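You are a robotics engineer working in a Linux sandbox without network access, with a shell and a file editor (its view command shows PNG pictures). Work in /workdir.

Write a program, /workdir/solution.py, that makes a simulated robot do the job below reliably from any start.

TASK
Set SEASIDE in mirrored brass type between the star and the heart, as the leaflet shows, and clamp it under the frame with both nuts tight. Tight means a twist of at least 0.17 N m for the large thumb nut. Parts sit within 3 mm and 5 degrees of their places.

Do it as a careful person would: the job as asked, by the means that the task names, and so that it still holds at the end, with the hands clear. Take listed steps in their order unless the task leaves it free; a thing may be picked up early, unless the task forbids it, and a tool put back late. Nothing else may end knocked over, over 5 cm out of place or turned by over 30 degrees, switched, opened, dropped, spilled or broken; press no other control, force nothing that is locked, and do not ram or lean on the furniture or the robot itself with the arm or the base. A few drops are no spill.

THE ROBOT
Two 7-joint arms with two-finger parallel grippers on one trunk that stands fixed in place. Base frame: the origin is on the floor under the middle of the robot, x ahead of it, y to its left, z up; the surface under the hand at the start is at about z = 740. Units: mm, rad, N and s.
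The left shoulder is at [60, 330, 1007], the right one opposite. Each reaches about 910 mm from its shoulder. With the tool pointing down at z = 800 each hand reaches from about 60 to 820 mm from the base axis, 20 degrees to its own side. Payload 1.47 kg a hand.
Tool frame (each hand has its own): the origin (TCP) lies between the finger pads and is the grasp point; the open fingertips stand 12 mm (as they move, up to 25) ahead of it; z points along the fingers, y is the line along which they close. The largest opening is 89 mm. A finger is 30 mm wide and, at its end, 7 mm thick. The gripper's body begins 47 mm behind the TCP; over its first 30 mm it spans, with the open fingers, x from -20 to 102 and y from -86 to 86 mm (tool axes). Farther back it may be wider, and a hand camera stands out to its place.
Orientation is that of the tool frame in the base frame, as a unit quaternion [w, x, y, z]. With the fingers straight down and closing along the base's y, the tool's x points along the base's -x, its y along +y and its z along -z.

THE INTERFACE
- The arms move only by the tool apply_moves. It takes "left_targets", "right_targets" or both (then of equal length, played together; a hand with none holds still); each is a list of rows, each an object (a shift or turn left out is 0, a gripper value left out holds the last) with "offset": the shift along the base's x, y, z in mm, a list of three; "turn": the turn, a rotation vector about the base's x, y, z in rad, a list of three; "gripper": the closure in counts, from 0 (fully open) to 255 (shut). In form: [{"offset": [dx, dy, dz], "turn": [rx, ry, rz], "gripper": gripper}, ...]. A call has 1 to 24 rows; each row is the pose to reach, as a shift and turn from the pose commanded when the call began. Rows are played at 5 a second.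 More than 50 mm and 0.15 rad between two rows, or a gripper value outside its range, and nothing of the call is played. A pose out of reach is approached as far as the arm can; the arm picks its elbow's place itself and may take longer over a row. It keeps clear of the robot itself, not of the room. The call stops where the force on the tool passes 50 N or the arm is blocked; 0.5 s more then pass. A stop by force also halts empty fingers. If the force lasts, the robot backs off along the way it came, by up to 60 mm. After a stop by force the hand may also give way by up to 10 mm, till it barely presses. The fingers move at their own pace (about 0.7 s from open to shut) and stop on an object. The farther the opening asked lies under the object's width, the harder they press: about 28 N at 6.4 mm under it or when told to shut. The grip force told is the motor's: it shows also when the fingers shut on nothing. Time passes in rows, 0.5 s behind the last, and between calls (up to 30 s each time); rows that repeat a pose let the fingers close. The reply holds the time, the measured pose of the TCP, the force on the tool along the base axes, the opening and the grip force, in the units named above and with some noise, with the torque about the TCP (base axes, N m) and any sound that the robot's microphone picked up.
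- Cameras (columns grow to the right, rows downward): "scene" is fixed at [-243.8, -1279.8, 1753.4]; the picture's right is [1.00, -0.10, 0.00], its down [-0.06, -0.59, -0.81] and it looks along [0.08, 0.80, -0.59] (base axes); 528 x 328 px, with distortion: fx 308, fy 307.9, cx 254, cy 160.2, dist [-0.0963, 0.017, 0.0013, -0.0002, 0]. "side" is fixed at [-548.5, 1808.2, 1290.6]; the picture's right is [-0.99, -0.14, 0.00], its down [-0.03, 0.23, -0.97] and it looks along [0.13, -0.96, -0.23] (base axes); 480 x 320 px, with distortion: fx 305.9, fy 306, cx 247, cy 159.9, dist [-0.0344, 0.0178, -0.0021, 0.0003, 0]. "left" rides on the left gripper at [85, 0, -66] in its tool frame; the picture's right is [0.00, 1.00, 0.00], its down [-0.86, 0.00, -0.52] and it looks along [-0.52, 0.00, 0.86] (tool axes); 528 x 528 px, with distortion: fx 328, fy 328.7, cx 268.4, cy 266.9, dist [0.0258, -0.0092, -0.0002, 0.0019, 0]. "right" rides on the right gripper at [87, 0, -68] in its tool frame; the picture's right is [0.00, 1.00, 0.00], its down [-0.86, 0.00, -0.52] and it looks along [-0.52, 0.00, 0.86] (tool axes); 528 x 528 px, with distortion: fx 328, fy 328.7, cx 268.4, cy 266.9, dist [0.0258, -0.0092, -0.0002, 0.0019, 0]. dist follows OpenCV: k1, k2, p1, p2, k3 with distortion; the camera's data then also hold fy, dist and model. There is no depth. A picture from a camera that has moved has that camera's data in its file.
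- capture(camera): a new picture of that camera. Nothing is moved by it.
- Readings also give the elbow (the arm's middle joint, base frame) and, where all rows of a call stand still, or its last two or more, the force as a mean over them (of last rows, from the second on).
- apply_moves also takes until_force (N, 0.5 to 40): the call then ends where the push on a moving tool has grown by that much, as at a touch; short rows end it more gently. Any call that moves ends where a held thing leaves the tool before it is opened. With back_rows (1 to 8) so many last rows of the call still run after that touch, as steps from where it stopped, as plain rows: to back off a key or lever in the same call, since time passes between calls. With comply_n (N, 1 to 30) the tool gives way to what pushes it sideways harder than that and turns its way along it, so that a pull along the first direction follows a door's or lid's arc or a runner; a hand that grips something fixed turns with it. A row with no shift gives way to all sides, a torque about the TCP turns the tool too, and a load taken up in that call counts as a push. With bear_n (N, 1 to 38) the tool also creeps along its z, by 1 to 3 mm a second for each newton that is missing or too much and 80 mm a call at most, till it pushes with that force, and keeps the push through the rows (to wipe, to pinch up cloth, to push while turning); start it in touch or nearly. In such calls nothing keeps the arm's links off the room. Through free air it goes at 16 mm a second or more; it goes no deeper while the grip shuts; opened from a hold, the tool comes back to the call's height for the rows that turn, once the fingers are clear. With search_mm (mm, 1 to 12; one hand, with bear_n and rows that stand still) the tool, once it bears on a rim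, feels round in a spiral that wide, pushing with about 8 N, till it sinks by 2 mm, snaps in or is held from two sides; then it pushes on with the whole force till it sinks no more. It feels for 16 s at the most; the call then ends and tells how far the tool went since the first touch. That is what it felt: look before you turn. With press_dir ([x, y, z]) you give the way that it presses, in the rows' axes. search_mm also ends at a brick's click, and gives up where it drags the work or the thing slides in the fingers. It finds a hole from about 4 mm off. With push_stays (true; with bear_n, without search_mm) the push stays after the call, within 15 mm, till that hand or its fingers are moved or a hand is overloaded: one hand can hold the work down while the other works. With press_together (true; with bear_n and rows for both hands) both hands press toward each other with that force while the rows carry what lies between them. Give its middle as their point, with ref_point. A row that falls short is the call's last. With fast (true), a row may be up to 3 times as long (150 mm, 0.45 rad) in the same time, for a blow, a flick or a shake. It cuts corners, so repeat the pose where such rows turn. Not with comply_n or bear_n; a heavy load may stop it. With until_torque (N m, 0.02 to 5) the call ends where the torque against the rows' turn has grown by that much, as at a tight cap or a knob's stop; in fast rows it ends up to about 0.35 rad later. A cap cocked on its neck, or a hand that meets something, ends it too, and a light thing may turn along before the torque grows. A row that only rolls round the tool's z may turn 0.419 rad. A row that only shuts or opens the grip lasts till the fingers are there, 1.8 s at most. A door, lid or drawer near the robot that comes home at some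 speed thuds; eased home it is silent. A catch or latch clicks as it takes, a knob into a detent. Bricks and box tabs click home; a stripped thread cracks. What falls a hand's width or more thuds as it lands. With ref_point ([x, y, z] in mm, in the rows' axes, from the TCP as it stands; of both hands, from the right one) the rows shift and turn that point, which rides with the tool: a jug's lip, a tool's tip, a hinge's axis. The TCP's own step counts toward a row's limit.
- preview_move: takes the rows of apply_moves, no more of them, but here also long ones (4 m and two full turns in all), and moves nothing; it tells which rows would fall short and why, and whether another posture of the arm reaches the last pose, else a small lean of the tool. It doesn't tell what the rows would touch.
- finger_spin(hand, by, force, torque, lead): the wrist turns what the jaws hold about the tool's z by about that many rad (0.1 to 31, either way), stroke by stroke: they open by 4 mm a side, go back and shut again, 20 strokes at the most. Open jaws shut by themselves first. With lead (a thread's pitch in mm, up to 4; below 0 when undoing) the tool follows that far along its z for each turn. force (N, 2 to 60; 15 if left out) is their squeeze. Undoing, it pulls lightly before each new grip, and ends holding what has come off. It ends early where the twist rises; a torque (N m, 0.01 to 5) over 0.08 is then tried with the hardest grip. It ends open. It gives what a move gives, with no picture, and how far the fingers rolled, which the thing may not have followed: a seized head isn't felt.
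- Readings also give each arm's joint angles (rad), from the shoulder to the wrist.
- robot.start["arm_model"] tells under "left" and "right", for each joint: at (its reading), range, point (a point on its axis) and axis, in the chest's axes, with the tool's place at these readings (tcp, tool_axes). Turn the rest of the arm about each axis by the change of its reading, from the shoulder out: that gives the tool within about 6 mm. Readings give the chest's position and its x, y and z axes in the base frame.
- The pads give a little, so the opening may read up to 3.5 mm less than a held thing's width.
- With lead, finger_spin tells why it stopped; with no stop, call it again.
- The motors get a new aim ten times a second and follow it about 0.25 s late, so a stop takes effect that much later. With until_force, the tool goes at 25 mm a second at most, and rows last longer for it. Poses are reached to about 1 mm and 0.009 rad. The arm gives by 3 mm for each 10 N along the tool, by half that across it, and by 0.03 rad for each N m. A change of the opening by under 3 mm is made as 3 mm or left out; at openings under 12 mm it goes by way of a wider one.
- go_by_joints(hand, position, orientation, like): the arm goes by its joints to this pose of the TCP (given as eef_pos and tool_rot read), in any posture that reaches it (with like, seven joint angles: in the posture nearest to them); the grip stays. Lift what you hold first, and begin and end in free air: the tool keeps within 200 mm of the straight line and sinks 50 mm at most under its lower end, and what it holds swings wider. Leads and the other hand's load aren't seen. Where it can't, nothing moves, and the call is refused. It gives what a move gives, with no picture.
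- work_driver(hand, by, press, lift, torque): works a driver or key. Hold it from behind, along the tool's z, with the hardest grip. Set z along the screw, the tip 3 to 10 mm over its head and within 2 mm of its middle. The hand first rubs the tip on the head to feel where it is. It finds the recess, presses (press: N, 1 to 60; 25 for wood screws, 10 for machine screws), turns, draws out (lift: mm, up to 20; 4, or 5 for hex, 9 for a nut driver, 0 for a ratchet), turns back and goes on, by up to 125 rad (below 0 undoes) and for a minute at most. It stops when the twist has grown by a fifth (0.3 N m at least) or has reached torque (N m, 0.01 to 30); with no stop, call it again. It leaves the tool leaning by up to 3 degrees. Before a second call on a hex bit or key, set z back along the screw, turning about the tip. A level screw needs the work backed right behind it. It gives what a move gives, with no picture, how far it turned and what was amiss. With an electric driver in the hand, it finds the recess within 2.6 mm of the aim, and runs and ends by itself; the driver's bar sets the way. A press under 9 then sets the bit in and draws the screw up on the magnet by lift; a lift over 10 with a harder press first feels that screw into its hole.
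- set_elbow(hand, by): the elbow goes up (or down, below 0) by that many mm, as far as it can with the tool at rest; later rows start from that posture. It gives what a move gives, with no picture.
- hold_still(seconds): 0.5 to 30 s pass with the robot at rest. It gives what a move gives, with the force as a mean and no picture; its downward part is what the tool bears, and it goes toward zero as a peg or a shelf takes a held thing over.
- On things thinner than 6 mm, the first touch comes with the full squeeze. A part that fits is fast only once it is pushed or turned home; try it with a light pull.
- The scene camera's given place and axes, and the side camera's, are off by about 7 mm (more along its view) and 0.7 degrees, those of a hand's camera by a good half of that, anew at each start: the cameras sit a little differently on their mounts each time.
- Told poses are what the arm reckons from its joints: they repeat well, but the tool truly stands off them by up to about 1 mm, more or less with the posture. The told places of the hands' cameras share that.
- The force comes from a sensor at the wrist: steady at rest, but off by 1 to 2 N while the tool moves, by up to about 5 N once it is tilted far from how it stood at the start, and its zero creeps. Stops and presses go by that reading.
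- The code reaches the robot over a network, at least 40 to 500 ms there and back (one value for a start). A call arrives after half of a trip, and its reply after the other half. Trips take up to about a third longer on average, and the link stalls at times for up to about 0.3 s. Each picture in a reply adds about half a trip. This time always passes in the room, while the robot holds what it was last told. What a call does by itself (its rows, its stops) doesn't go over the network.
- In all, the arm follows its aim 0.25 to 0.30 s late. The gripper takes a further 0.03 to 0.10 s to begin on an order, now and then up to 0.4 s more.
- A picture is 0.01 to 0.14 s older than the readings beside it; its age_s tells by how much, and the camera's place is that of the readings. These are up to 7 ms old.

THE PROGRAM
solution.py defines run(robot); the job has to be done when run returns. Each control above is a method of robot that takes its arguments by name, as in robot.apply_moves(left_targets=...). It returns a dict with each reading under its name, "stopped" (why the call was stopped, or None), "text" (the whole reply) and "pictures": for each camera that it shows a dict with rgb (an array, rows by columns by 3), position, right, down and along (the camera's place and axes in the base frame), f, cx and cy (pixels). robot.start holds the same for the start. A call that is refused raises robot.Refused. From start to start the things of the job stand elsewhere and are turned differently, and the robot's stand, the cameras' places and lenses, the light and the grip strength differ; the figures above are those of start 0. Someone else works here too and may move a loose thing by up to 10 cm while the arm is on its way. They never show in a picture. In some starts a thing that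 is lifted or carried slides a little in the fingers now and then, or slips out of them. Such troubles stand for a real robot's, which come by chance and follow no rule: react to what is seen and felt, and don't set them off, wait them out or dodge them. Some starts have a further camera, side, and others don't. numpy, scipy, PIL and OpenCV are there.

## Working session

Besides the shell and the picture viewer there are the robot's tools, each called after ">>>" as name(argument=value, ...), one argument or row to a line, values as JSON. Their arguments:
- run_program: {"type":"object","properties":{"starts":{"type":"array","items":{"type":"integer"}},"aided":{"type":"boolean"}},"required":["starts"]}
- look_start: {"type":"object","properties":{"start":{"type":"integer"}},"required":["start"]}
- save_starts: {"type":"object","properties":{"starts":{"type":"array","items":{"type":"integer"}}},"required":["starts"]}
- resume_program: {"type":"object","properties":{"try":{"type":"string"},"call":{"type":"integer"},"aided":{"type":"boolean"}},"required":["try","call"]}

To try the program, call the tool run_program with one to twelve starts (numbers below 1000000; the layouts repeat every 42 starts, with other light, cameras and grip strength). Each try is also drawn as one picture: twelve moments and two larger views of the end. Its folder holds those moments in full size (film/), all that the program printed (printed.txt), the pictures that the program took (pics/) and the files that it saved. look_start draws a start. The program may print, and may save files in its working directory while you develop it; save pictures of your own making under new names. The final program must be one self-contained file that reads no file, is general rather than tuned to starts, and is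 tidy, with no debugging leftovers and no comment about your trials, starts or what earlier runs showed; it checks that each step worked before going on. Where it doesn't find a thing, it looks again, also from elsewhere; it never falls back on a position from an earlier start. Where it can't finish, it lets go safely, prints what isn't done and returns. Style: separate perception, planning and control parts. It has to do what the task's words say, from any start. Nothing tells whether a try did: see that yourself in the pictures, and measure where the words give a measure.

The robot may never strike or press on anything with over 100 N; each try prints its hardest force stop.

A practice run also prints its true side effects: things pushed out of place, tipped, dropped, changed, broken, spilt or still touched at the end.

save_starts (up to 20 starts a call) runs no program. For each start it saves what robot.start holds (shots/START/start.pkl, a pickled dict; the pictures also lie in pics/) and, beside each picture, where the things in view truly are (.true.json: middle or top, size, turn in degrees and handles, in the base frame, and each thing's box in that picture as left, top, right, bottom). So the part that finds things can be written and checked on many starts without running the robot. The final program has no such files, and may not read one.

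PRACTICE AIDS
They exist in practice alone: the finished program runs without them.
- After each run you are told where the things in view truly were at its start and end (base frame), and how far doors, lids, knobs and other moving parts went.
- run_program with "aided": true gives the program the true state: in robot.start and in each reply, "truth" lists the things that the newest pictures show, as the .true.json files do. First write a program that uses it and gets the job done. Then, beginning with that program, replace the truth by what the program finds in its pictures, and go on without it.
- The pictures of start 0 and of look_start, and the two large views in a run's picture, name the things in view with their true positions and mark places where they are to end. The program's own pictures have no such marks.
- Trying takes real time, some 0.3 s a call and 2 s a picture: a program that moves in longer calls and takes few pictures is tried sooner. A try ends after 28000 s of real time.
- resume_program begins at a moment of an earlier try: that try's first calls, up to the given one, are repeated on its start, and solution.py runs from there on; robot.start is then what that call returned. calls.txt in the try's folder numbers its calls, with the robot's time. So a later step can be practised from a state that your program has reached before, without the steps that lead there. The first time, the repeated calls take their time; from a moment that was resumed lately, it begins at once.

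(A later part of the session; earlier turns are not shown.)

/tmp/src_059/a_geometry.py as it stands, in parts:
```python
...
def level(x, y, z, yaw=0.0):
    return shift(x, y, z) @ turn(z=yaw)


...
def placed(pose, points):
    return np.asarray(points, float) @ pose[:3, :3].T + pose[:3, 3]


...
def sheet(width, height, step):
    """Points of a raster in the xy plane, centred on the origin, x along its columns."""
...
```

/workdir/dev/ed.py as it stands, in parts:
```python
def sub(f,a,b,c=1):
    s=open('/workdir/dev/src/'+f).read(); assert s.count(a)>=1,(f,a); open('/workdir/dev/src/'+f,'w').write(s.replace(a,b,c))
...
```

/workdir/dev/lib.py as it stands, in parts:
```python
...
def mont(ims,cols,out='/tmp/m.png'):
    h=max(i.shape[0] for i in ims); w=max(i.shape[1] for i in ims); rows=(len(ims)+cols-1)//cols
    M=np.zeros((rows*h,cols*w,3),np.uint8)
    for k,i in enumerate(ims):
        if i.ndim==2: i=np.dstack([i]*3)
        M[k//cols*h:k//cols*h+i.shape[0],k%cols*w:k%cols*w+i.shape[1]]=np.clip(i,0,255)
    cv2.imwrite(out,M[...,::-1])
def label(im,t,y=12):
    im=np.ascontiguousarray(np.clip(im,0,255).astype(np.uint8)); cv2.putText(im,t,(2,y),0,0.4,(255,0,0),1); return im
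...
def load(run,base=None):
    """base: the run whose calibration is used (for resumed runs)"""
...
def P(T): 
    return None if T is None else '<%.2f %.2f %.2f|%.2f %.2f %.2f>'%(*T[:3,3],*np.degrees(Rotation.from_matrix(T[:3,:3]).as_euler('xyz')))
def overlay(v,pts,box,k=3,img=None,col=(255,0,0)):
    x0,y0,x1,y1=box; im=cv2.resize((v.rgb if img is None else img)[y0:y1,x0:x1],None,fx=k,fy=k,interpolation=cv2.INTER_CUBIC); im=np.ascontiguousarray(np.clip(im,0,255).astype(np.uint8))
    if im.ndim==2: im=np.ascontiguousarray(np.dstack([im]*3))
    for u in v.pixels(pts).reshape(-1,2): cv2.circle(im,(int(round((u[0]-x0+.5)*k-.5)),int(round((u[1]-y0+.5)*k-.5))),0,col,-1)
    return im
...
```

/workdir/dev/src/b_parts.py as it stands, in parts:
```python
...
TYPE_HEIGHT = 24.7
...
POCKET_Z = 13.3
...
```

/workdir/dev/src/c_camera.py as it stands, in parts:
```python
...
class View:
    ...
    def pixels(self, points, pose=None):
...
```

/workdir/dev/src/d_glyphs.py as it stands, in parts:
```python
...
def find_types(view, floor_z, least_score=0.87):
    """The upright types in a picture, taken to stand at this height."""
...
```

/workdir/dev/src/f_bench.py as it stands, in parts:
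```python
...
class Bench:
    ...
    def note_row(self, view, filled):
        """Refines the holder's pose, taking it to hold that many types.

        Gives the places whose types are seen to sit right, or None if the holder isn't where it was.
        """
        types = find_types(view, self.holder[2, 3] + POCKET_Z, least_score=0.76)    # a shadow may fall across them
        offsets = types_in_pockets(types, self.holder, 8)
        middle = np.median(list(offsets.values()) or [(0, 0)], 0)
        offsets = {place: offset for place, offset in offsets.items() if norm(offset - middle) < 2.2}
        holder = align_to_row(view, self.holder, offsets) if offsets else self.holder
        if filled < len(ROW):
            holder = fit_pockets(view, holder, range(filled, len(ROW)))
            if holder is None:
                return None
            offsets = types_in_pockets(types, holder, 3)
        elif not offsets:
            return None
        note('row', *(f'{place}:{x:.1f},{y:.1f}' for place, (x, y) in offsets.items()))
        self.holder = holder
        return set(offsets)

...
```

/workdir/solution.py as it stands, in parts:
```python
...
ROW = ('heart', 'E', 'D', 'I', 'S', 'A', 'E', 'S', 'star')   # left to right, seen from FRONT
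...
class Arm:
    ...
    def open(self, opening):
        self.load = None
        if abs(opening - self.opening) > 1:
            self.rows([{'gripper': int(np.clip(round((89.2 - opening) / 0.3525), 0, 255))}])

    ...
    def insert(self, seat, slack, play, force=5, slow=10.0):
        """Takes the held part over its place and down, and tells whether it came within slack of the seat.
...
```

```bash
cd /workdir/dev && cat lib.py | head -120; ls /workdir/runs | grep 058; cat /tmp/b.py
```

```text
import glob,pickle,time,sys
for f in sorted(glob.glob('/workdir/dev/src/*.py')): exec(compile(open(f).read(),f,'exec'))
np.set_printoptions(precision=2,suppress=True,linewidth=200)
def toolpose(st,h):
    T=shift(*st[h+'_eef_pos']); q=st[h+'_tool_rot']; T[:3,:3]=Rotation.from_quat([*q[1:],q[0]]).as_matrix(); return T
def gname(n): return n.split()[1].upper() if n.startswith('letter') else n.split()[0]
def mont(ims,cols,out='/tmp/m.png'):
    h=max(i.shape[0] for i in ims); w=max(i.shape[1] for i in ims); rows=(len(ims)+cols-1)//cols
    M=np.zeros((rows*h,cols*w,3),np.uint8)
    for k,i in enumerate(ims):
        if i.ndim==2: i=np.dstack([i]*3)
        M[k//cols*h:k//cols*h+i.shape[0],k%cols*w:k%cols*w+i.shape[1]]=np.clip(i,0,255)
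    cv2.imwrite(out,M[...,::-1])
def label(im,t,y=12):
    im=np.ascontiguousarray(np.clip(im,0,255).astype(np.uint8)); cv2.putText(im,t,(2,y),0,0.4,(255,0,0),1); return im
from scipy.optimize import least_squares
def rundir(run): return sorted(glob.glob(f'/workdir/runs/{run}*'))[0]
def snaps(run): return pickle.load(open(rundir(run)+'/snap.pkl','rb'))
def load(run,base=None):
    """base: the run whose calibration is used (for resumed runs)"""
    L=pickle.load(open(rundir(run)+'/log.pkl','rb')); V={}; st=L[0]['reply']; cal={'left':[],'right':[]}
    if base: C={v.side:v.camera for v in load(base).values()}
    else: C={h:Camera(st['pictures'][h],toolpose(st,h)) for h in cal}
    for e in L[1:]:
        r=e['reply']
        if e['name']!='capture': st=r; continue
        for h,p in r['pictures'].items():
            v=View(p,C[h],toolpose(st,h),st[h+'_gripper_width']); V[e['n']]=v; v.tags=e.get('tags',[]); v.truth=r.get('truth'); v.n=e['n']; v.side=h
            if v.opening>88.3 and len(cal[h])<2: cal[h].append(v)
    for h in cal:
        if cal[h] and not base: calibrate(cal[h])
    return V
def P(T): 
    return None if T is None else '<%.2f %.2f %.2f|%.2f %.2f %.2f>'%(*T[:3,3],*np.degrees(Rotation.from_matrix(T[:3,:3]).as_euler('xyz')))
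def overlay(v,pts,box,k=3,img=None,col=(255,0,0)):
    x0,y0,x1,y1=box; im=cv2.resize((v.rgb if img is None else img)[y0:y1,x0:x1],None,fx=k,fy=k,interpolation=cv2.INTER_CUBIC); im=np.ascontiguousarray(np.clip(im,0,255).astype(np.uint8))
    if im.ndim==2: im=np.ascontiguousarray(np.dstack([im]*3))
    for u in v.pixels(pts).reshape(-1,2): cv2.circle(im,(int(round((u[0]-x0+.5)*k-.5)),int(round((u[1]-y0+.5)*k-.5))),0,col,-1)
    return im
NOTES=[]
def note(*a): NOTES.append(a)
def tag(*a): pass
class FakeRobot:
    Refused=RuntimeError
def des(o,robot=None):
    if isinstance(o,tuple) and len(o) and isinstance(o[0],str) and o[0]=='@robot': return robot
    if isinstance(o,tuple) and len(o) and isinstance(o[0],str) and o[0]=='@obj':
        x=object.__new__(globals()[o[1]]); vars(x).update(des(o[2],robot))
        if o[1]=='Job': x.arms=(x.left,x.right)
        return x
    if isinstance(o,dict): return {k:des(v,robot) for k,v in o.items()}
    if isinstance(o,(list,tuple,set)): return type(o)(des(v,robot) for v in o)
    return o
def job_at(run,n):
    S=snaps(run); return des(S[min(S,key=lambda k:abs(k-n))])
import json,os
def start_of(n): return pickle.load(open(f'/workdir/shots/{n}/start.pkl','rb'))
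def truth_of(n):
    T={}
    for f in glob.glob(f'/workdir/shots/{n}/pics/*.true.json'):
        j=json.load(open(f)); j=j if isinstance(j,list) else j.get('things',j)
        for t in j: T[(t['name'],tuple(t.get('centre',())))]=t
    return list(T.values())
def load_pics(run,upto=10**9,opening=89.0):
    """views of an unaided run, from its pictures alone (opening assumed)"""
    d=rundir(run); st=start_of(int(d.split('start')[-1])); V={}; cal={'left':[],'right':[]}
    C={h:Camera(st['pictures'][h],toolpose(st,h)) for h in cal}
    for f in sorted(glob.glob(d+'/pics/*_left.json')+glob.glob(d+'/pics/*_right.json'),key=lambda s:int(os.path.basename(s).split('_')[0])):
        n,h=os.path.basename(f)[:-5].split('_'); n=int(n)
        if n==0 or n>upto: continue
        j=json.load(open(f)); pose=shift(*j['position']); pose[:3,:3]=Rotation.from_matrix(np.column_stack([j['right'],j['down'],j['along']])).as_matrix()
        j['rgb']=cv2.imread(f[:-4]+'png')[...,::-1]
        v=View(j,C[h],pose@inv(C[h].told_mount),opening); v.n=n; v.side=h; V[n]=v
        if len(cal[h])<2: cal[h].append(v)
    for h in cal: calibrate(cal[h])
    return V
058_start425
058_start449
058_start477
058_start479
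058_start481
058_start499
058_start519
058_start540
058_start541
058_start548
058_start553
058_start556
from lib import *
R=[]; wrong=[]; few=[]
for d in sorted(glob.glob('/workdir/runs/058*'))[:10]:
    run=os.path.basename(d); V=load(run)
    last=list(V.values())[-1]
    hold=[t for v in V.values() for t in v.truth or [] if t['name']=='type holder'][-1]
    H=level(*hold['centre'][:2],740,radians(hold['yaw']))
    for v in V.values():
        T=[t for t in v.truth or [] if t['name'].endswith(' type') and abs(t['centre'][2]-766)<1.5]
        if not T or v.tool[2,3]>960 or apart(v.tool,H)>220: continue
        if v.side=='left' and v.n%3: continue
        found=find_types(v,740+POCKET_Z,0.76)
        kind=(v.tags[0][0] if v.tags else '-')+v.side[0]
        best=[]
        for f in found:
            if not within(placed(inv(H),f.pose[:3,3]),200,16): continue
            t=min(T,key=lambda t:norm(np.array(t['centre'][:2])-f.pose[:2,3])); e=placed(inv(H),f.pose[:3,3])-placed(inv(H),t['centre'])
            if norm(e[:2])>8: 
                if f.score<0.87: wrong.append((run[9:],v.n,f.glyph,round(f.score,2),'unlisted'))
                continue
            if gname(t['name'])!=f.glyph: wrong.append((run[9:],v.n,f.glyph,gname(t['name']),round(f.score,2))); continue
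            R.append((f.score,e[0],e[1],v.pixel_size(f.pose[:3,3]))); best.append(f.score)
        few.append((kind,max(best,default=0),len(best)))
R=np.array(R)
for lo,hi in ((.76,.82),(.82,.87),(.87,.92),(.92,1)):
    m=(R[:,0]>lo)&(R[:,0]<=hi); print(lo,hi,m.sum(),'mean',R[m,1:].mean(0),'std',R[m,1:3].std(0),'max',abs(R[m,1:3]).max(0))
print(len(wrong),str(wrong[:25]).replace('np.float64',''))
for k in sorted({f[0] for f in few}): print(k,np.sort([f[1] for f in few if f[0]==k])[:6])
V=load_pics('061_start627',upto=331); H=level(400.3,3.3,740,radians(89))
for n in (250,286,322,325):
    v=V[n]; v.opening=44.0; v.__dict__.pop('clear',None); b=Bench(); b.holder=H; print(n,b.note_row(v,9),P(b.holder))
```

```bash
cd /workdir/dev && cat src/d_glyphs.py; cat src/i_job.py
```

```text
# ======================================================================================
# Perception: types
# ======================================================================================

@lru_cache(None)
def glyph_raster(glyph, blur):
    """The raised strokes of a glyph on a raster of 0.1 mm, blurred by that many mm."""
    points = sheet(26, 26, 0.1)
    if glyph in LETTERS:
        image = np.clip((STROKE - distance_to_lines(LETTERS[glyph], points)) / 0.1 + 0.5, 0, 1)
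    else:
        image = np.zeros(points.shape[:2], np.uint8)
        corners = np.round((ornament_outline(glyph) + 13) * 160).astype(np.int32)
        cv2.fillPoly(image, [corners], 1, shift=4)
    return cv2.GaussianBlur(image.astype(np.float32), (0, 0), blur * 10)


def glyph_image(glyph, points, blur):
    at = ((points[..., :2] + 13) * 10).astype(np.float32)
    return cv2.remap(glyph_raster(glyph, round(blur, 1)), at[..., 0], at[..., 1], cv2.INTER_LINEAR)


@lru_cache(None)
def glyph_bank():
    """Every glyph at every turn, as unit templates on a disc, on a raster of 1 mm."""
    points = sheet(18, 18, 1.0)
    disc = norm(points, axis=-1) < 9.3
    labels = [(glyph, yaw) for glyph in GLYPHS for yaw in radians(np.arange(0, 360, 12))]
    bank = np.array([glyph_image(glyph, placed(turn(z=-yaw), points), 0.8)[disc]
                     for glyph, yaw in labels])
    bank -= bank.mean(1, keepdims=True)
    return labels, bank / norm(bank, axis=1, keepdims=True), disc


def fit_glyph(view, glyph, pose):
    """Slides and turns a type in the plane of its glyph till that matches the picture."""
    step = 0.4
    points = sheet(16.8, 16.8, step)
    blur = np.clip(0.2 + 0.6 * view.pixel_size(pose[:3, 3]), 0.3, 1.2)
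    model = glyph_image(glyph, points, blur)
    along_y, along_x = np.gradient(model, step)
    x, y = points[..., 0], points[..., 1]
    used = (glyph_image(glyph, points, 0.9) > 0.06) | (np.hypot(x, y) < 7.2)
    terms = np.stack([model, along_x, along_y, x * along_y - y * along_x,
                      np.ones_like(x), x * model, y * model], -1)[used]
    solver = np.linalg.pinv(terms)
    for _ in range(12):
        seen = view.sample(view.rgb[..., 1], placed(pose, points + (0, 0, TYPE_HEIGHT)))[used]
        weights = solver @ seen
        if weights[0] < 3:
            return Type(glyph, pose, 0.0)
        dx, dy, dyaw = np.clip(-weights[1:4] / weights[0], (-1, -1, -0.15), (1, 1, 0.15))
        pose = pose @ level(dx, dy, 0, dyaw)
        if np.hypot(dx, dy) + 6 * abs(dyaw) < 0.01:
            break
    return Type(glyph, pose, np.corrcoef(seen, model[used])[0, 1])


def face_colours(view, found):
    """The colours where the dark square face round this glyph has to lie."""
    points = sheet(16.4, 16.4, 0.4)
    rim = (np.abs(points).max(-1) > 5.5) & (glyph_image(found.glyph, points, 0.9) < 0.02)
    return view.sample(view.rgb, placed(found.pose, points + (0, 0, TYPE_FACE_Z)))[rim]


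def is_type(view, found):
    corners = placed(found.pose, sheet(17, 17, 8.5) + (0, 0, TYPE_HEIGHT))
    red, _, blue = np.median(face_colours(view, found), 0)
    return red < 2 * blue + 8 and view.shows(corners).all()


def square_star(view, star):
    """Of the five turns that fit a star, the one in which its square face fits too."""
    def unevenness(found):
        colours = face_colours(view, found)
        return np.mean(np.abs(colours - np.median(colours, 0)))
    return min(star.lookalikes(), key=unevenness)


def find_types(view, floor_z, least_score=0.87):
    """The upright types in a picture, taken to stand at this height."""
    labels, bank, disc = glyph_bank()
    points, green, shown = top_view(view, view.rgb[..., 1], floor_z + TYPE_HEIGHT, 1.0)
    windows = np.lib.stride_tricks.sliding_window_view(np.pad(green, 9), disc.shape)
    strokes = cv2.morphologyEx(green, cv2.MORPH_TOPHAT, np.ones((13, 13), np.uint8))
    darkest = cv2.erode(green, np.ones((13, 13), np.uint8))
    promising = cv2.blur(strokes, (11, 11)) > 0.15 * darkest + 4
    near = view.pixel_size(points) < 1.5
    rows, columns = np.nonzero(promising & near & (cv2.erode(shown.astype(np.uint8), np.ones((13, 13))) > 0))
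    scores, best = np.zeros((2, *points.shape[:2]), np.float32)
    for part in np.array_split(np.arange(len(rows)), len(rows) // 8000 + 1):
        patches = windows[rows[part], columns[part]][:, disc]
        patches -= patches.mean(1, keepdims=True)
        match = patches @ bank.T / (norm(patches, axis=1, keepdims=True) + 1e-3)
        scores[rows[part], columns[part]] = match.max(1, initial=0)
        best[rows[part], columns[part]] = match.argmax(1)
    peaks = (scores > 0.62) & (scores == cv2.dilate(scores, np.ones((19, 19), np.uint8)))
    types = []
    for row, column in zip(*np.nonzero(peaks)):
        x, y, _ = points[row, column]
        match = (bank @ windows[row, column][disc]).reshape(len(GLYPHS), -1)
        guesses = [labels[k] for k in np.argsort(-match.ravel())[:6]]
        found = max((fit_glyph(view, glyph, level(x, y, floor_z, yaw)) for glyph, yaw in guesses),
                    key=lambda t: t.score)
        if found.glyph == 'star':
            found = square_star(view, found)
        if found.score > least_score and is_type(view, found):
            types.append(found)
    return types


# ======================================================================================
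# The job
# ======================================================================================

ATTEMPTS = 10
STROKE_ANGLE = 4.8      # the turn that the wrist gives a nut at one go
FINISHING_STROKES = 3
SNUG_TORQUE = 0.11
TIGHT_TORQUE = 0.175
SETBACKS = (Setback, ValueError, cv2.error)     # the last two come of a picture that nothing can be fitted to


class Job:
    def __init__(self, robot):
        self.arms = self.left, self.right = Arm(robot, 'left'), Arm(robot, 'right')
        self.bench = Bench()
        self.holder_astray = False
        self.retrying = False
        self.steps = [('survey the table', 'survey'),
                      ('bring the holder within reach', 'place_holder'),
                      ('find the front of the holder', 'find_front'),
                      *((f'set type {place + 1} ({glyph})', 'set_type', place) for place, glyph in enumerate(ROW)),
                      ('lay the frame', 'lay_frame'),
                      ('put on the first nut', 'put_nut', -1),
                      ('put on the second nut', 'put_nut', 1),
                      ('screw down the second nut', 'tighten', 1),
                      ('screw down the first nut', 'tighten', -1),
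                      ('tighten the second nut again', 'tighten', 1),
                      ('check the finished work', 'check_work'),
                      ('take the hands away', 'withdraw')]

    # ---- Looking for things ----

    def park(self, arm):
        sign = arm.kinematics.sign
        rest = shift(350, sign * 480, 1000) @ attitude(sign * 0.9)
        if apart(arm.aim, rest) > 10:
            arm.travel(rest)

    def make_room_for(self, arm):
        self.park(self.right if arm is self.left else self.left)

    def scan(self, arm, near, z):
        """Pictures of the arm's side of the table, beginning with those that show the place near."""
        self.make_room_for(arm)
        sign, ahead = arm.kinematics.sign, 0.6 * (z - TABLE_Z) - 50
        first = np.array([np.clip(near[0] - ahead, 280, 540), near[1]])
        spots = [np.array([x, sign * y]) for x in (290, 410, 530, 650) for y in (-130, 0, 130, 260, 390)]
        for x, y in [first, *sorted(spots, key=lambda spot: norm(spot - first))]:
            poses = [shift(x, y, z) @ attitude(sign * yaw, -0.16) for yaw in (0, 0.3, 0.6, 0.9)]
            reachable = [pose for pose in poses if arm.kinematics.reaches(pose)]
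            if reachable:
                arm.travel(reachable[0])
                arm.open(OPEN)
                yield arm.look()

    def search(self, arms, near, z, find, what):
        for arm in arms:
            for view in self.scan(arm, near, z):
                found = find(view)
                if found is not None:
                    return found
        raise Setback(f'{what} is not to be seen')

    def survey(self):
        bench = self.bench
        for arm, y, note_parts in ((self.right, -310, bench.note_nuts), (self.left, 270, bench.note_types)):
            views = []
            for view in self.scan(arm, (640, y), 1030):
                views.append(view)
                if len(views) >= 2 and calibrate(views) > max(0.7, 0.96 - 0.04 * len(views)):
                    break
            else:
                raise Setback(f'the {arm.side} camera does not show the fingers')
            for view in views:
                note_parts(view)
                if arm is self.right and bench.frame is None:
                    bench.frame = find_frame(view)
        self.known_frame()
        self.known_types(ROW[0])
        bench.note_area()
        note('survey', bench.frame, bench.nuts, len(bench.types))

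    def known(self, arm, wanted, what):
        """What is known of the wanted loose parts, after a search if need be."""
        def find(view):
            self.note_parts(view)
            if not wanted() and self.bench.holder is not None:
                self.gather(arm, view)
            return wanted() or None
        return wanted() or self.search([arm], arm.focus[:2, 3], 980, find, what)

    def known_types(self, glyph):
        return self.known(self.left, lambda: [t for t in self.bench.types if t.glyph == glyph], f'the {glyph} type')

    def known_nuts(self):
        return self.known(self.right, lambda: self.bench.nuts, 'a nut')

    def known_frame(self):
        if self.bench.frame is None:
            self.bench.frame = self.search(self.arms[::-1], self.right.focus[:2, 3], 1080, find_frame, 'the frame')
        return self.bench.frame

    def find_holder_again(self):
        last = self.bench.holder
        holder = self.search(self.arms, last[:2, 3], 1020, find_holder, 'the holder')
        self.bench.holder = holder if abs(wrap(yaw_of(holder) - yaw_of(last))) < pi / 2 else holder @ turn(z=pi)

    def read_row(self, view, filled=len(ROW)):
        seated = self.bench.note_row(view, filled)
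        if seated is None:
            self.holder_astray = True
            raise Setback('the holder is not where it was')
        return seated

    def look_at_row(self, arm, place, tool=None):
        """Looks down on this place of the row, from the height and the side of the tool."""
        point = placed(pocket(self.bench.holder, place), (0, 0, TYPE_HEIGHT))
        arm.move(looking_at(point, arm.aim if tool is None else tool, arm.camera))
        return arm.look()

    def go_over_row(self, arm, place):
        self.make_room_for(arm)
        arm.travel(at_height(pocket(self.bench.holder, place), SAFE_Z) @ attitude(0))

    # ---- Taking and carrying ----

    def chosen(self, grips, arm, goals):
        grip = best_grip(grips, arm, self.bench, goals)
        if grip is None:
            raise Setback('no grip has room and is within reach')
        note('chosen', grip.part, grip.hold, grip.opening, grip.cost)
        return grip

    def approach(self, arm, plan, renew, viewpoint):
        """Hovers over a part till a fresh look leaves the planned grip as it was."""
        self.make_room_for(arm)
        last = None
        for _ in range(7):
            grip = plan()
            if grip is None:
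                raise Setback('no grip has room and is within reach')
            note('plan', grip.part, grip.hold, grip.opening, grip.cost)
            if last and are_near(last.tool, grip.tool, 12, 0.2):
                return grip
            arm.focus = grip.tool
            arm.travel(arm.reachable([viewpoint(grip), grip.hover]))
            arm.open(grip.opening)
            renew(arm.look())
            last = grip
        raise Setback('the part does not stay in one place')

    def take(self, arm, grip):
        """Grips the part and gives the tool's pose in the part's frame."""
        try:
            return arm.take(grip)
        except Setback:
            self.bench.failed_grips.append(grip.tool)
            raise

    def lift(self, arm, grip):
        self.bench.forget(grip.part)
        hold = self.take(arm, grip)
        arm.rise(CARRY_Z + hold[2, 3])
        return hold

    def let_go(self):
        for arm in self.arms:
            arm.let_go()

    # ---- Parts that have fallen ----

    def note_parts(self, view):
        self.bench.note_types(view)
        self.bench.note_nuts(view)

    def look_down_on(self, arm, point):
        """A close picture of this place, and the stray part that it shows there, if any.

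        Brass that gleams in the view from above is looked at from the sides.
        """
        sign = arm.kinematics.sign
        above = arm.reachable(looking_at(point, shift(z=SAFE_Z + 20) @ attitude(sign * yaw, lean), arm.camera)
                              for lean in (0, -0.3) for yaw in (0, 0.5, -0.5, 1))
        arm.travel(above)
        arm.open(OPEN)
        for aside in (0, 55, -55):
            arm.move(above @ shift(y=aside))
            view = arm.look()
            self.note_parts(view)
            strays = [stray for stray in self.bench.strays(view) if norm(stray[:2] - point[:2]) < 50]
            if strays or any(apart(part, shift(*point)) < 20 for part in self.bench.loose_parts()):
                break
        return view, min(strays, key=lambda stray: norm(stray - point), default=None)

    def gather(self, arm, view):
        """Takes any stray part that this picture shows to the bare table, and stands it up there."""
        bench = self.bench
        self.note_parts(view)
        for point in bench.strays(view):
            close, point = self.look_down_on(arm, point)
            if point is None:
                continue
            grips = grabbing_grips(point, floor_under(close, shift(*point), 26))
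            grip = self.chosen(grips, arm, [free_spot(bench, arm)])
            arm.travel(grip.hover)
            hold = self.take(arm, grip)
            arm.rise(SAFE_Z)
            arm.put_down(grip.goal @ hold)
            self.stand_up(arm, grip.goal)

    def stand_up(self, arm, spot):
        shape = TYPE_SHAPE if arm is self.left else NUT_SHAPE
        for _ in range(5):
            above, point = self.look_down_on(arm, placed(spot, (0, 0, 15)))
            if point is None:
                return
            arm.move(arm.aim @ shift(x=80))
            under, tilt = fit_resting([above, arm.look()], shape, point)
            if not tilt:
                return
            spot = free_spot(self.bench, arm)
            grip = self.chosen(righting_grips(under, tilt, shape), arm, [spot])
            arm.travel(grip.hover)
            hold = self.take(arm, grip)
            tipped = spot @ shift(z=12) @ turn(y=-min(tilt, STEEPEST_LEAN)) @ shift(z=-12) @ hold
            arm.rise(CARRY_Z + 20)
            arm.move(at_height(spot @ hold, CARRY_Z + 20))
            arm.move(at_height(tipped, CARRY_Z + 20), angle_step=0.1)
            arm.lower(tipped[2, 3], force=4, slow=14, beyond=4)
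            arm.open(grip.opening)
            arm.rise(SAFE_Z)
            arm.move(at_height(spot @ hold, SAFE_Z))
        raise Setback('a fallen part does not stand up')

    def tidy_up(self, arm):
        """After a setback: looks for fallen parts where the hand last held one, and on the holder."""
        for near in (arm.focus, self.bench.holder):
            self.gather(arm, next(self.scan(arm, near[:2, 3], 980)))

    # ---- The holder ----

    def place_holder(self):
        """Slides the holder to where both hands reach all of it from straight above."""
        bench = self.bench
        goals = [level(WORK_X, 0, TABLE_Z, yaw) for yaw in (pi / 2, -pi / 2)]
        bench.holder = self.search(self.arms, (620, bench.gap), 1100, find_holder, 'the holder')
        for _ in range(3):
            if apart(bench.holder, goals[0]) < 40 and abs(wrap(yaw_of(bench.holder) - pi / 2, pi)) < radians(10):
                return
            self.slide_holder(goals)
            self.find_holder_again()
            note('work', bench.holder)
        raise Setback('the holder does not come to the work place')

    def slide_holder(self, goals):
        """Draws the holder out of the gap between the boards, turns it and slides it to the work place."""
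        bench, gap = self.bench, self.bench.gap

        def plan(arm):
            drawn_out = level(WORK_X, gap, TABLE_Z, yaw_of(bench.holder))
            grips = [grip for grip in holder_grips(bench.holder)
                     if arm.kinematics.slides(grip.tool, drawn_out @ grip.hold)]
            return best_grip(grips, arm, bench, goals)

        def renew(view):
            holder, share, _ = fit_holder(view, bench.holder)
            note('holder', holder, share)
            if share < 0.7:
                raise Setback('the holder is not where it was')
            bench.holder = holder

        arm = min(self.arms, key=lambda arm: getattr(plan(arm), 'cost', np.inf))
        grip = self.approach(arm, lambda: plan(arm), renew, lambda grip: grip.hover)
        self.take(arm, grip)
        arm.load = None
        for pose in (level(WORK_X, gap, TABLE_Z, yaw_of(grip.part)), shift(y=gap) @ grip.goal, grip.goal):
            arm.move(pose @ grip.hold, step=12, angle_step=0.06)
        bench.holder = grip.goal
        arm.open(grip.opening)
        arm.rise(SAFE_Z)

    def find_front(self):
        arm, bench = self.left, self.bench
        self.make_room_for(arm)
        for distance in (50, 100):
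            for holder in sorted((bench.holder, bench.holder @ turn(z=pi)), key=lambda pose: -pose[0, 1]):
                arm.travel(holder @ shift(0, -distance, 160) @ attitude(pi / 2, -0.2))
                if shows_label(arm.look(), holder):
                    bench.holder = holder
                    return
        raise Setback('the FRONT label is not to be seen')

    # ---- The types ----

    def plan_type(self, place):
        arm, bench = self.left, self.bench
        types = self.known_types(ROW[place])
        spots = [free_spot(bench, arm) @ turn(z=k * pi / 2) for k in range(4)]
        return (best_grip([grip for t in types for grip in setting_grips(t)], arm, bench, [pocket(bench.holder, place)])
                or best_grip([grip for t in types for grip in fetching_grips(t)], arm, bench, spots))

    def pick_type(self, place):
        """Lifts a type for this place, after fetching it nearer if need be.  Gives the hold."""
        arm, bench = self.left, self.bench
        for _ in range(3):
            grip = self.approach(arm, lambda: self.plan_type(place), bench.note_types,
                                 lambda grip: grip.viewpoint(TYPE_HEIGHT, arm.camera))
            hold = self.lift(arm, grip)
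            if bench.on_holder(grip.goal):
                return hold
            arm.put_down(grip.goal @ hold)
            bench.types.append(Type(ROW[place], grip.goal, 1.0))
        raise Setback('the type cannot be gripped in the right way')

    def type_sits(self, place):
        sits = place in self.read_row(self.look_at_row(self.left, place), place + 1)
        self.bench.filled = place + sits
        return sits

    def set_type(self, place):
        arm, bench = self.left, self.bench
        if self.retrying:
            self.go_over_row(arm, place)
            if self.type_sits(place):
                return
            self.tidy_up(arm)
        hold = self.pick_type(place)
        view = self.look_at_row(arm, place - 0.5, at_height(pocket(bench.holder, place), CARRY_Z) @ hold)
        tag('inhand', ROW[place], hold)
        if place - 1 not in {-1, *self.read_row(view, place)}:
            self.holder_astray = True
            raise Setback('the row is not where it was')
        if not arm.insert(pocket(bench.holder, place) @ hold, slack=4.2, play=0.6):
            raise Setback('the type does not go into its pocket')
        arm.open(30)
        arm.rise(SAFE_Z)
        if not self.type_sits(place):
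            raise Setback('the type does not sit in its pocket')

    # ---- The frame ----

    def plan_frame(self):
        seat = self.bench.holder @ shift(z=FRAME_SEAT_Z)
        return best_grip(frame_grips(self.known_frame()), self.right, self.bench, [seat, seat @ turn(z=pi)])

    @staticmethod
    def frame_hold(view, hold, lengthwise=False):
        """The tool's pose in the held frame's frame, as this view shows it."""
        frame, share, _ = fit_held_frame(view, view.tool @ inv(hold))
        tag('inframe', hold)
        note('held frame', inv(view.tool @ inv(hold)) @ frame, share, ends_seen(_))
        if share < 0.6:
            raise Setback('the frame has turned in the fingers')
        return inv(fit_lengthwise(view, frame) if lengthwise else frame) @ view.tool

    def draw_frame_off(self):
        """Slides a frame that has fallen against the holder out onto the table."""
        arm, bench = self.right, self.bench
        first, last = hooking_way(bench.holder, bench.frame, arm.kinematics)
        arm.focus, bench.frame = last, None
        self.make_room_for(arm)
        arm.travel(at_height(first, SAFE_Z))
        arm.open(HOOK_OPENING)
        arm.lower(first[2, 3], force=3, slow=25)
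        arm.rub(last, force=6)
        arm.rise(SAFE_Z)

    def lay_frame(self):
        arm, bench = self.right, self.bench
        if self.plan_frame() is None and bench.by_holder(bench.frame):
            self.draw_frame_off()

        def renew(view):
            seen = find_frame(view)
            if seen is None or tilt_of(bench.frame) < radians(3) or apart(seen, bench.frame) > 35:
                bench.frame = seen

        grip = self.approach(arm, self.plan_frame, renew, lambda grip: at_height(grip.tool, 990))
        bench.frame = None
        hold = self.lift(arm, grip)
        if tilt_of(grip.part):
            arm.move(level(*grip.part[:2, 3], CARRY_Z + 5, yaw_of(grip.part)) @ hold, angle_step=0.05)
        hold = self.frame_hold(arm.look(), hold, lengthwise=True)
        on_holder = inv(bench.holder) @ grip.goal
        for _ in range(3):
            for z in (CARRY_Z, TABLE_Z + STUD_Z + 4):
                arm.move(at_height(bench.holder @ on_holder, z) @ hold, step=25)
                view = arm.look()
                hold = self.frame_hold(view, hold)
                self.read_row(view)
                note('off', inv(bench.holder @ on_holder) @ view.tool @ inv(hold))
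            seat = bench.holder @ on_holder
            if arm.insert(seat @ hold, slack=11, play=1.2, force=4, slow=26):
                arm.open(grip.opening)
                view = arm.look()
                tag('seat', seat)
                if frame_sits(view, seat):
                    bench.framed = True
                    arm.rise(SAFE_Z)
                    return
                arm.shut_on(grip.width)
                arm.load = grip
            arm.rise(CARRY_Z + hold[2, 3])
            hold = self.frame_hold(arm.look(), hold)
        raise Setback('the frame does not go down over the types')

    # ---- The nuts ----

    def nut_seat(self, end):
        return level(*placed(self.bench.holder, (end * STUD_X, 0, NUT_SEAT_Z)), -pi / 2)

    def plan_nut(self, end):
        return best_grip([grip for nut in self.known_nuts() for grip in nut_grips(nut)],
                         self.right, self.bench, [self.nut_seat(end)])

    def look_at_stud(self, end):
        """Looks down on this end of the row, from which the stud's place follows.  Tells whether it has a nut."""
        view = self.look_at_row(self.right, (len(ROW) - 1) / 2 + 4.65 * end)
        self.read_row(view)
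        tag('stud', self.nut_seat(end))
        has_nut = shows_nut(view, self.nut_seat(end) @ shift(z=3))
        (self.bench.screwed.add if has_nut else self.bench.screwed.discard)(end)
        return has_nut

    def go_over_stud(self, end):
        arm = self.right
        self.make_room_for(arm)
        arm.travel(at_height(self.nut_seat(end) @ NUT_HOLD, SAFE_Z))
        arm.open(NUT_OPENING)
        return self.look_at_stud(end)

    def put_nut(self, end):
        arm, bench = self.right, self.bench
        if self.retrying:
            if self.go_over_stud(end):
                return
            self.tidy_up(arm)
        grip = self.approach(arm, lambda: self.plan_nut(end), bench.note_nuts,
                             lambda grip: grip.viewpoint(NUT_HEIGHT, arm.camera))
        hold = self.lift(arm, grip)
        over_stud = self.nut_seat(end) @ shift(z=NUT_HEIGHT + THREAD_TURNS * THREAD_PITCH + 4) @ hold
        arm.rise(over_stud[2, 3])
        arm.move(over_stud)
        self.look_at_stud(end)
        thread = self.nut_seat(end) @ shift(z=THREAD_TURNS * THREAD_PITCH)
        if not arm.insert(thread @ hold, slack=4.5, play=0.7, force=7, slow=14):
            raise Setback('the nut does not go on its stud')
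        arm.open(NUT_OPENING)
        arm.rise(SAFE_Z)
        if not self.look_at_stud(end):
            raise Setback('the nut does not stay on its stud')

    def make_tight(self, z):
        """Turns a snug nut as far as the slipping fingers take it.  Tells whether it then resists as a tight one."""
        arm = self.right
        for _ in range(FINISHING_STROKES):
            arm.roll_to(-1.5, z)
            arm.stroke(1.8, 0.05)
        return arm.stroke(0.9, 0.05, until_torque=TIGHT_TORQUE)

    def tighten(self, end):
        """Runs a nut down stroke by stroke and makes it tight."""
        arm = self.right
        if not self.go_over_stud(end):
            self.put_nut(end)
        seat = self.nut_seat(end)
        z = (seat @ NUT_HOLD)[2, 3]
        sink = STROKE_ANGLE / (2 * pi) * THREAD_PITCH
        arm.move(at_height(seat @ NUT_HOLD, SAFE_Z))
        if arm.lower(z + sink, force=5) > 2.5:
            raise Setback('the fingers met something on the way down')
        for _ in range(round(1.7 * THREAD_TURNS * THREAD_PITCH / sink)):
            arm.roll_to(-STROKE_ANGLE / 2, z + sink)
            if arm.stroke(STROKE_ANGLE, 0.4, sink, until_torque=SNUG_TORQUE) and self.make_tight(z):
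                note('tight', _)
                break
        else:
            raise Setback('the nut does not get tight')
        view = arm.look()
        rise = nut_rise(view, level(*view.tool[:2, 3], seat[2, 3]))
        note('seated', rise)
        arm.rise(SAFE_Z)
        if rise > 2.5:
            raise Setback('the nut is stuck above the frame')

    def check_work(self):
        arm, bench = self.right, self.bench
        away = 0 if bench.holder[0, 1] > 0 else pi
        arm.travel(bench.holder @ turn(z=away) @ shift(0, 0, 210) @ attitude(-pi / 2))
        arm.open(OPEN)
        view = arm.look()
        if len(self.read_row(view)) < len(ROW):
            raise Setback('not every type is seen in its place')
        if not all(shows_nut(view, self.nut_seat(end)) for end in (-1, 1)):
            raise Setback('not both nuts are seen on their studs')

    def withdraw(self):
        for arm in self.arms:
            self.park(arm)

    # ---- Running the steps ----

    def attempt(self, words, step, *arguments):
        for count in range(1, ATTEMPTS + 1):
            tag('snapshot', self)
            self.retrying = count > 1
            try:
                self.let_go()
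                if self.holder_astray:
                    self.place_holder()
                    self.find_front()
                    self.holder_astray = False
                return getattr(self, step)(*arguments)
            except SETBACKS as setback:
                note('SETBACK', step, arguments, setback, '' if type(setback) is Setback else 'Error: ' + _tb.format_exc())
                if count == ATTEMPTS:
                    raise
                print(f'Trying again to {words}, because {setback}.')

    def work(self):
        while self.steps:
            self.attempt(*self.steps[0])
            self.steps.pop(0)
        note('finished')

    def give_up(self):
        """Puts down what the hands hold and takes them away."""
        self.holder_astray = False
        with suppress(*SETBACKS):
            self.attempt(*self.steps[-1])


def run(robot):
    job = Job(robot)
    try:
        job.work()
        print('SEASIDE is set and clamped.')
    except SETBACKS as setback:
        job.give_up()
        print(f'Stopped, because {setback}.')
        print('Not done:', '; '.join(step[0] for step in job.steps))
```

```bash
cd /workdir/dev && cat > /tmp/b.py <<'EOF'
from lib import *
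ims=[]
for run,ns in (('058_start449',(72,198)),('058_start477',(66,)),('058_start548',(69,)),('058_start519',(87,138))):
    V=load(run)
    hold=[t for v in V.values() for t in v.truth or [] if t['name']=='type holder'][-1]
    H=level(*hold['centre'][:2],740,radians(hold['yaw']))
    for n in ns:
        v=V[n]
        for f in find_types(v,740+POCKET_Z,0.76):
            if f.glyph=='heart':
                print(run,n,v.tags[:1] and v.tags[0][0],round(f.score,2),P(inv(H)@f.pose))
                im=overlay(v,placed(f.pose,sheet(17,17,8.5)+(0,0,TYPE_HEIGHT)),(0,0,528,528),k=1)
                u=v.pixels(placed(f.pose,(0,0,TYPE_HEIGHT))); cv2.circle(im,tuple(int(x) for x in u),22,(255,0,0),1)
                ims.append(label(im,f'{run} {n}'))
mont(ims,3)
EOF
./py /tmp/b.py
```

```text
058_start449 72 inhand 0.82 <-34.00 -2.69 13.30|0.00 0.00 -177.71>
058_start449 72 inhand 0.77 <-52.00 -2.72 13.30|0.00 0.00 -177.07>
058_start449 72 inhand 0.99 <-84.94 0.20 13.30|0.00 0.00 0.75>
058_start449 198 inhand 0.82 <71.39 -1.02 13.30|0.00 0.00 -177.58>
058_start449 198 inhand 0.79 <53.35 -1.21 13.30|0.00 0.00 -177.62>
058_start477 66 inhand 0.82 <-33.78 -3.14 13.30|0.00 0.00 -179.25>
058_start477 66 inhand 0.98 <-84.23 0.16 13.30|0.00 0.00 0.48>
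058_start548 69 inhand 0.99 <-83.15 0.29 13.30|0.00 0.00 -0.52>
058_start548 69 inhand 0.84 <-32.08 2.90 13.30|0.00 0.00 -6.18>
058_start519 87 inhand 0.76 <-11.74 -3.92 13.30|0.00 0.00 -175.32>
058_start519 138 inhand 0.76 <49.37 -3.57 13.30|0.00 0.00 -174.31>
```

View /tmp/m.png

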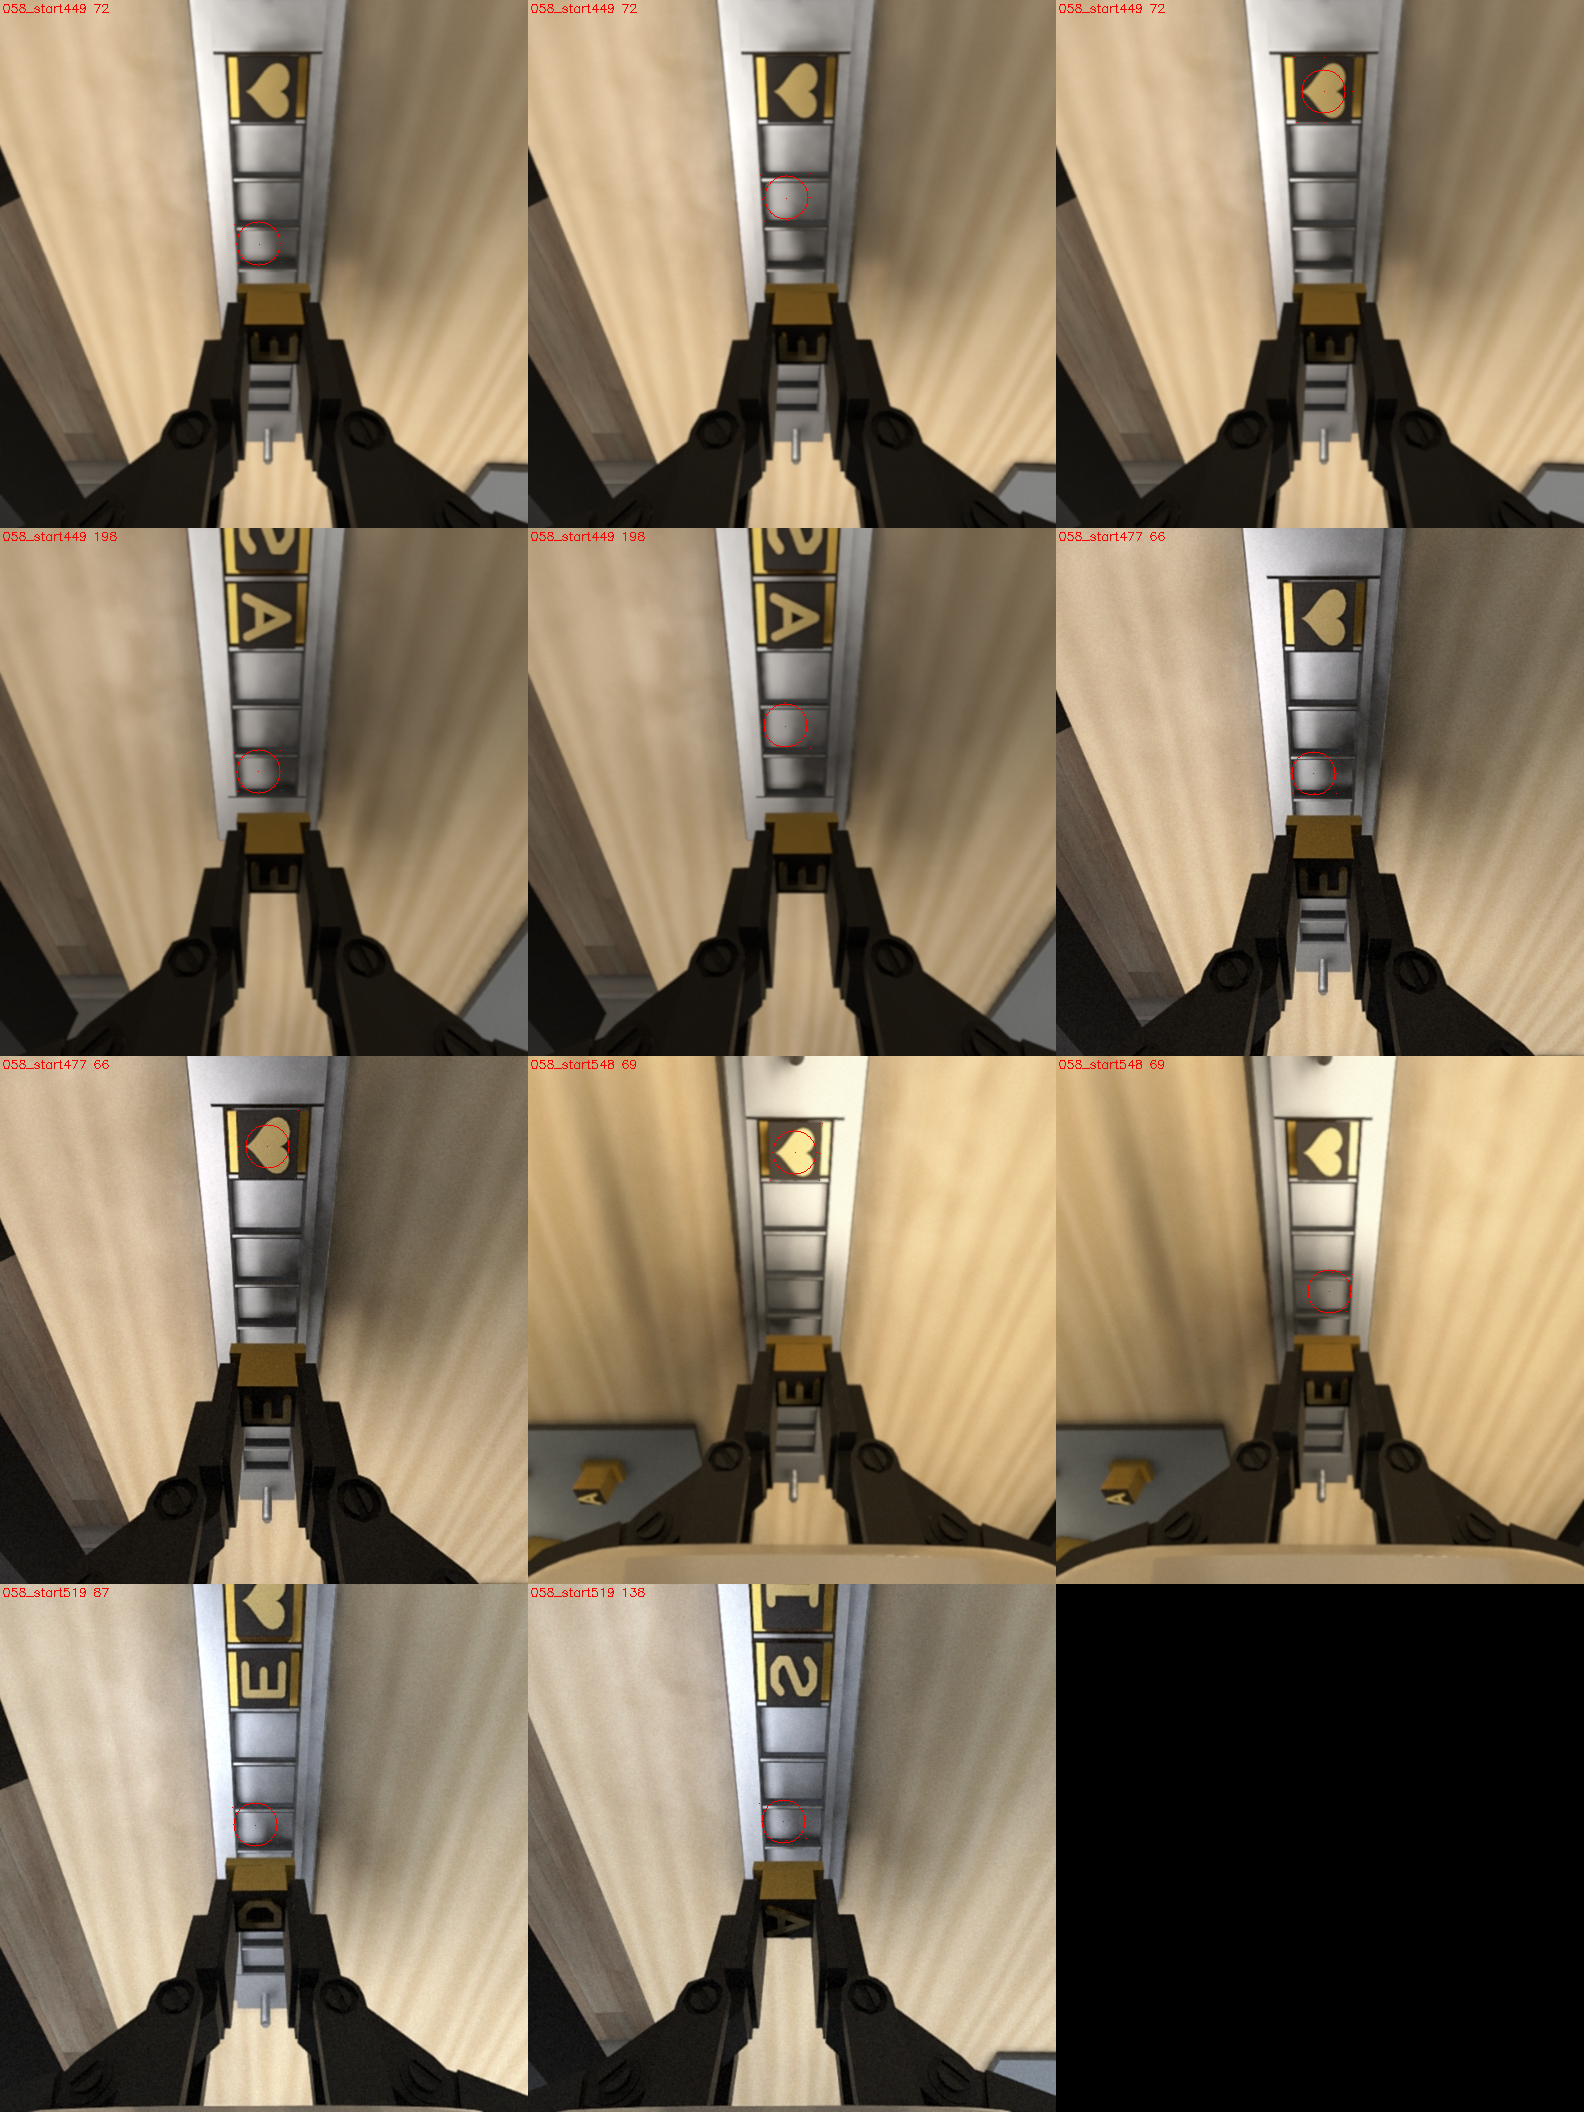

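```bash
cd /workdir/dev && cat > /tmp/e.py <<'EOF'
import sys; sys.path.insert(0,'/workdir/dev')
from ed import *
sub('f_bench.py',"""        types = find_types(view, self.holder[2, 3] + POCKET_Z, least_score=0.76)    # a shadow may fall across them
""","""        least_score = SHADED_GLYPH_SCORE if self.filled == len(ROW) else GLYPH_SCORE
        types = find_types(view, self.holder[2, 3] + POCKET_Z, least_score)
""")
sub('d_glyphs.py',"def find_types(view, floor_z, least_score=0.87):","def find_types(view, floor_z, least_score=GLYPH_SCORE):")
sub('d_glyphs.py',"""# ======================================================================================

@lru_cache(None)
def glyph_raster""","""# ======================================================================================

GLYPH_SCORE = 0.87          # a gleam in an empty pocket matches less well than this
SHADED_GLYPH_SCORE = 0.76   # a glyph with a shadow across it matches better than this


@lru_cache(None)
def glyph_raster""")
EOF
cat ed.py; python3 /tmp/e.py; ./build.sh final; cd ..; awk 'length>120' solution.py; grep -nE "truth|pickle|note\(|tag\(|_tb" solution.py; python3 -m pyflakes solution.py 2>/dev/null; python3 -c "import ast;ast.parse(open('solution.py').read())"; wc -l solution.py; grep -n "GLYPH_SCORE" solution.py
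```

```text
def sub(f,a,b,c=1):
    s=open('/workdir/dev/src/'+f).read(); assert s.count(a)>=1,(f,a); open('/workdir/dev/src/'+f,'w').write(s.replace(a,b,c))
def between(f,a,b,new):
    s=open('/workdir/dev/src/'+f).read(); i=s.index(a); j=s.index(b,i) if b else len(s); open('/workdir/dev/src/'+f,'w').write(s[:i]+new+s[j:])
1974 ../solution.py
1974 solution.py
419:GLYPH_SCORE = 0.87          # a gleam in an empty pocket matches less well than this
420:SHADED_GLYPH_SCORE = 0.76   # a glyph with a shadow across it matches better than this
498:def find_types(view, floor_z, least_score=GLYPH_SCORE):
933:        least_score = SHADED_GLYPH_SCORE if self.filled == len(ROW) else GLYPH_SCORE
```

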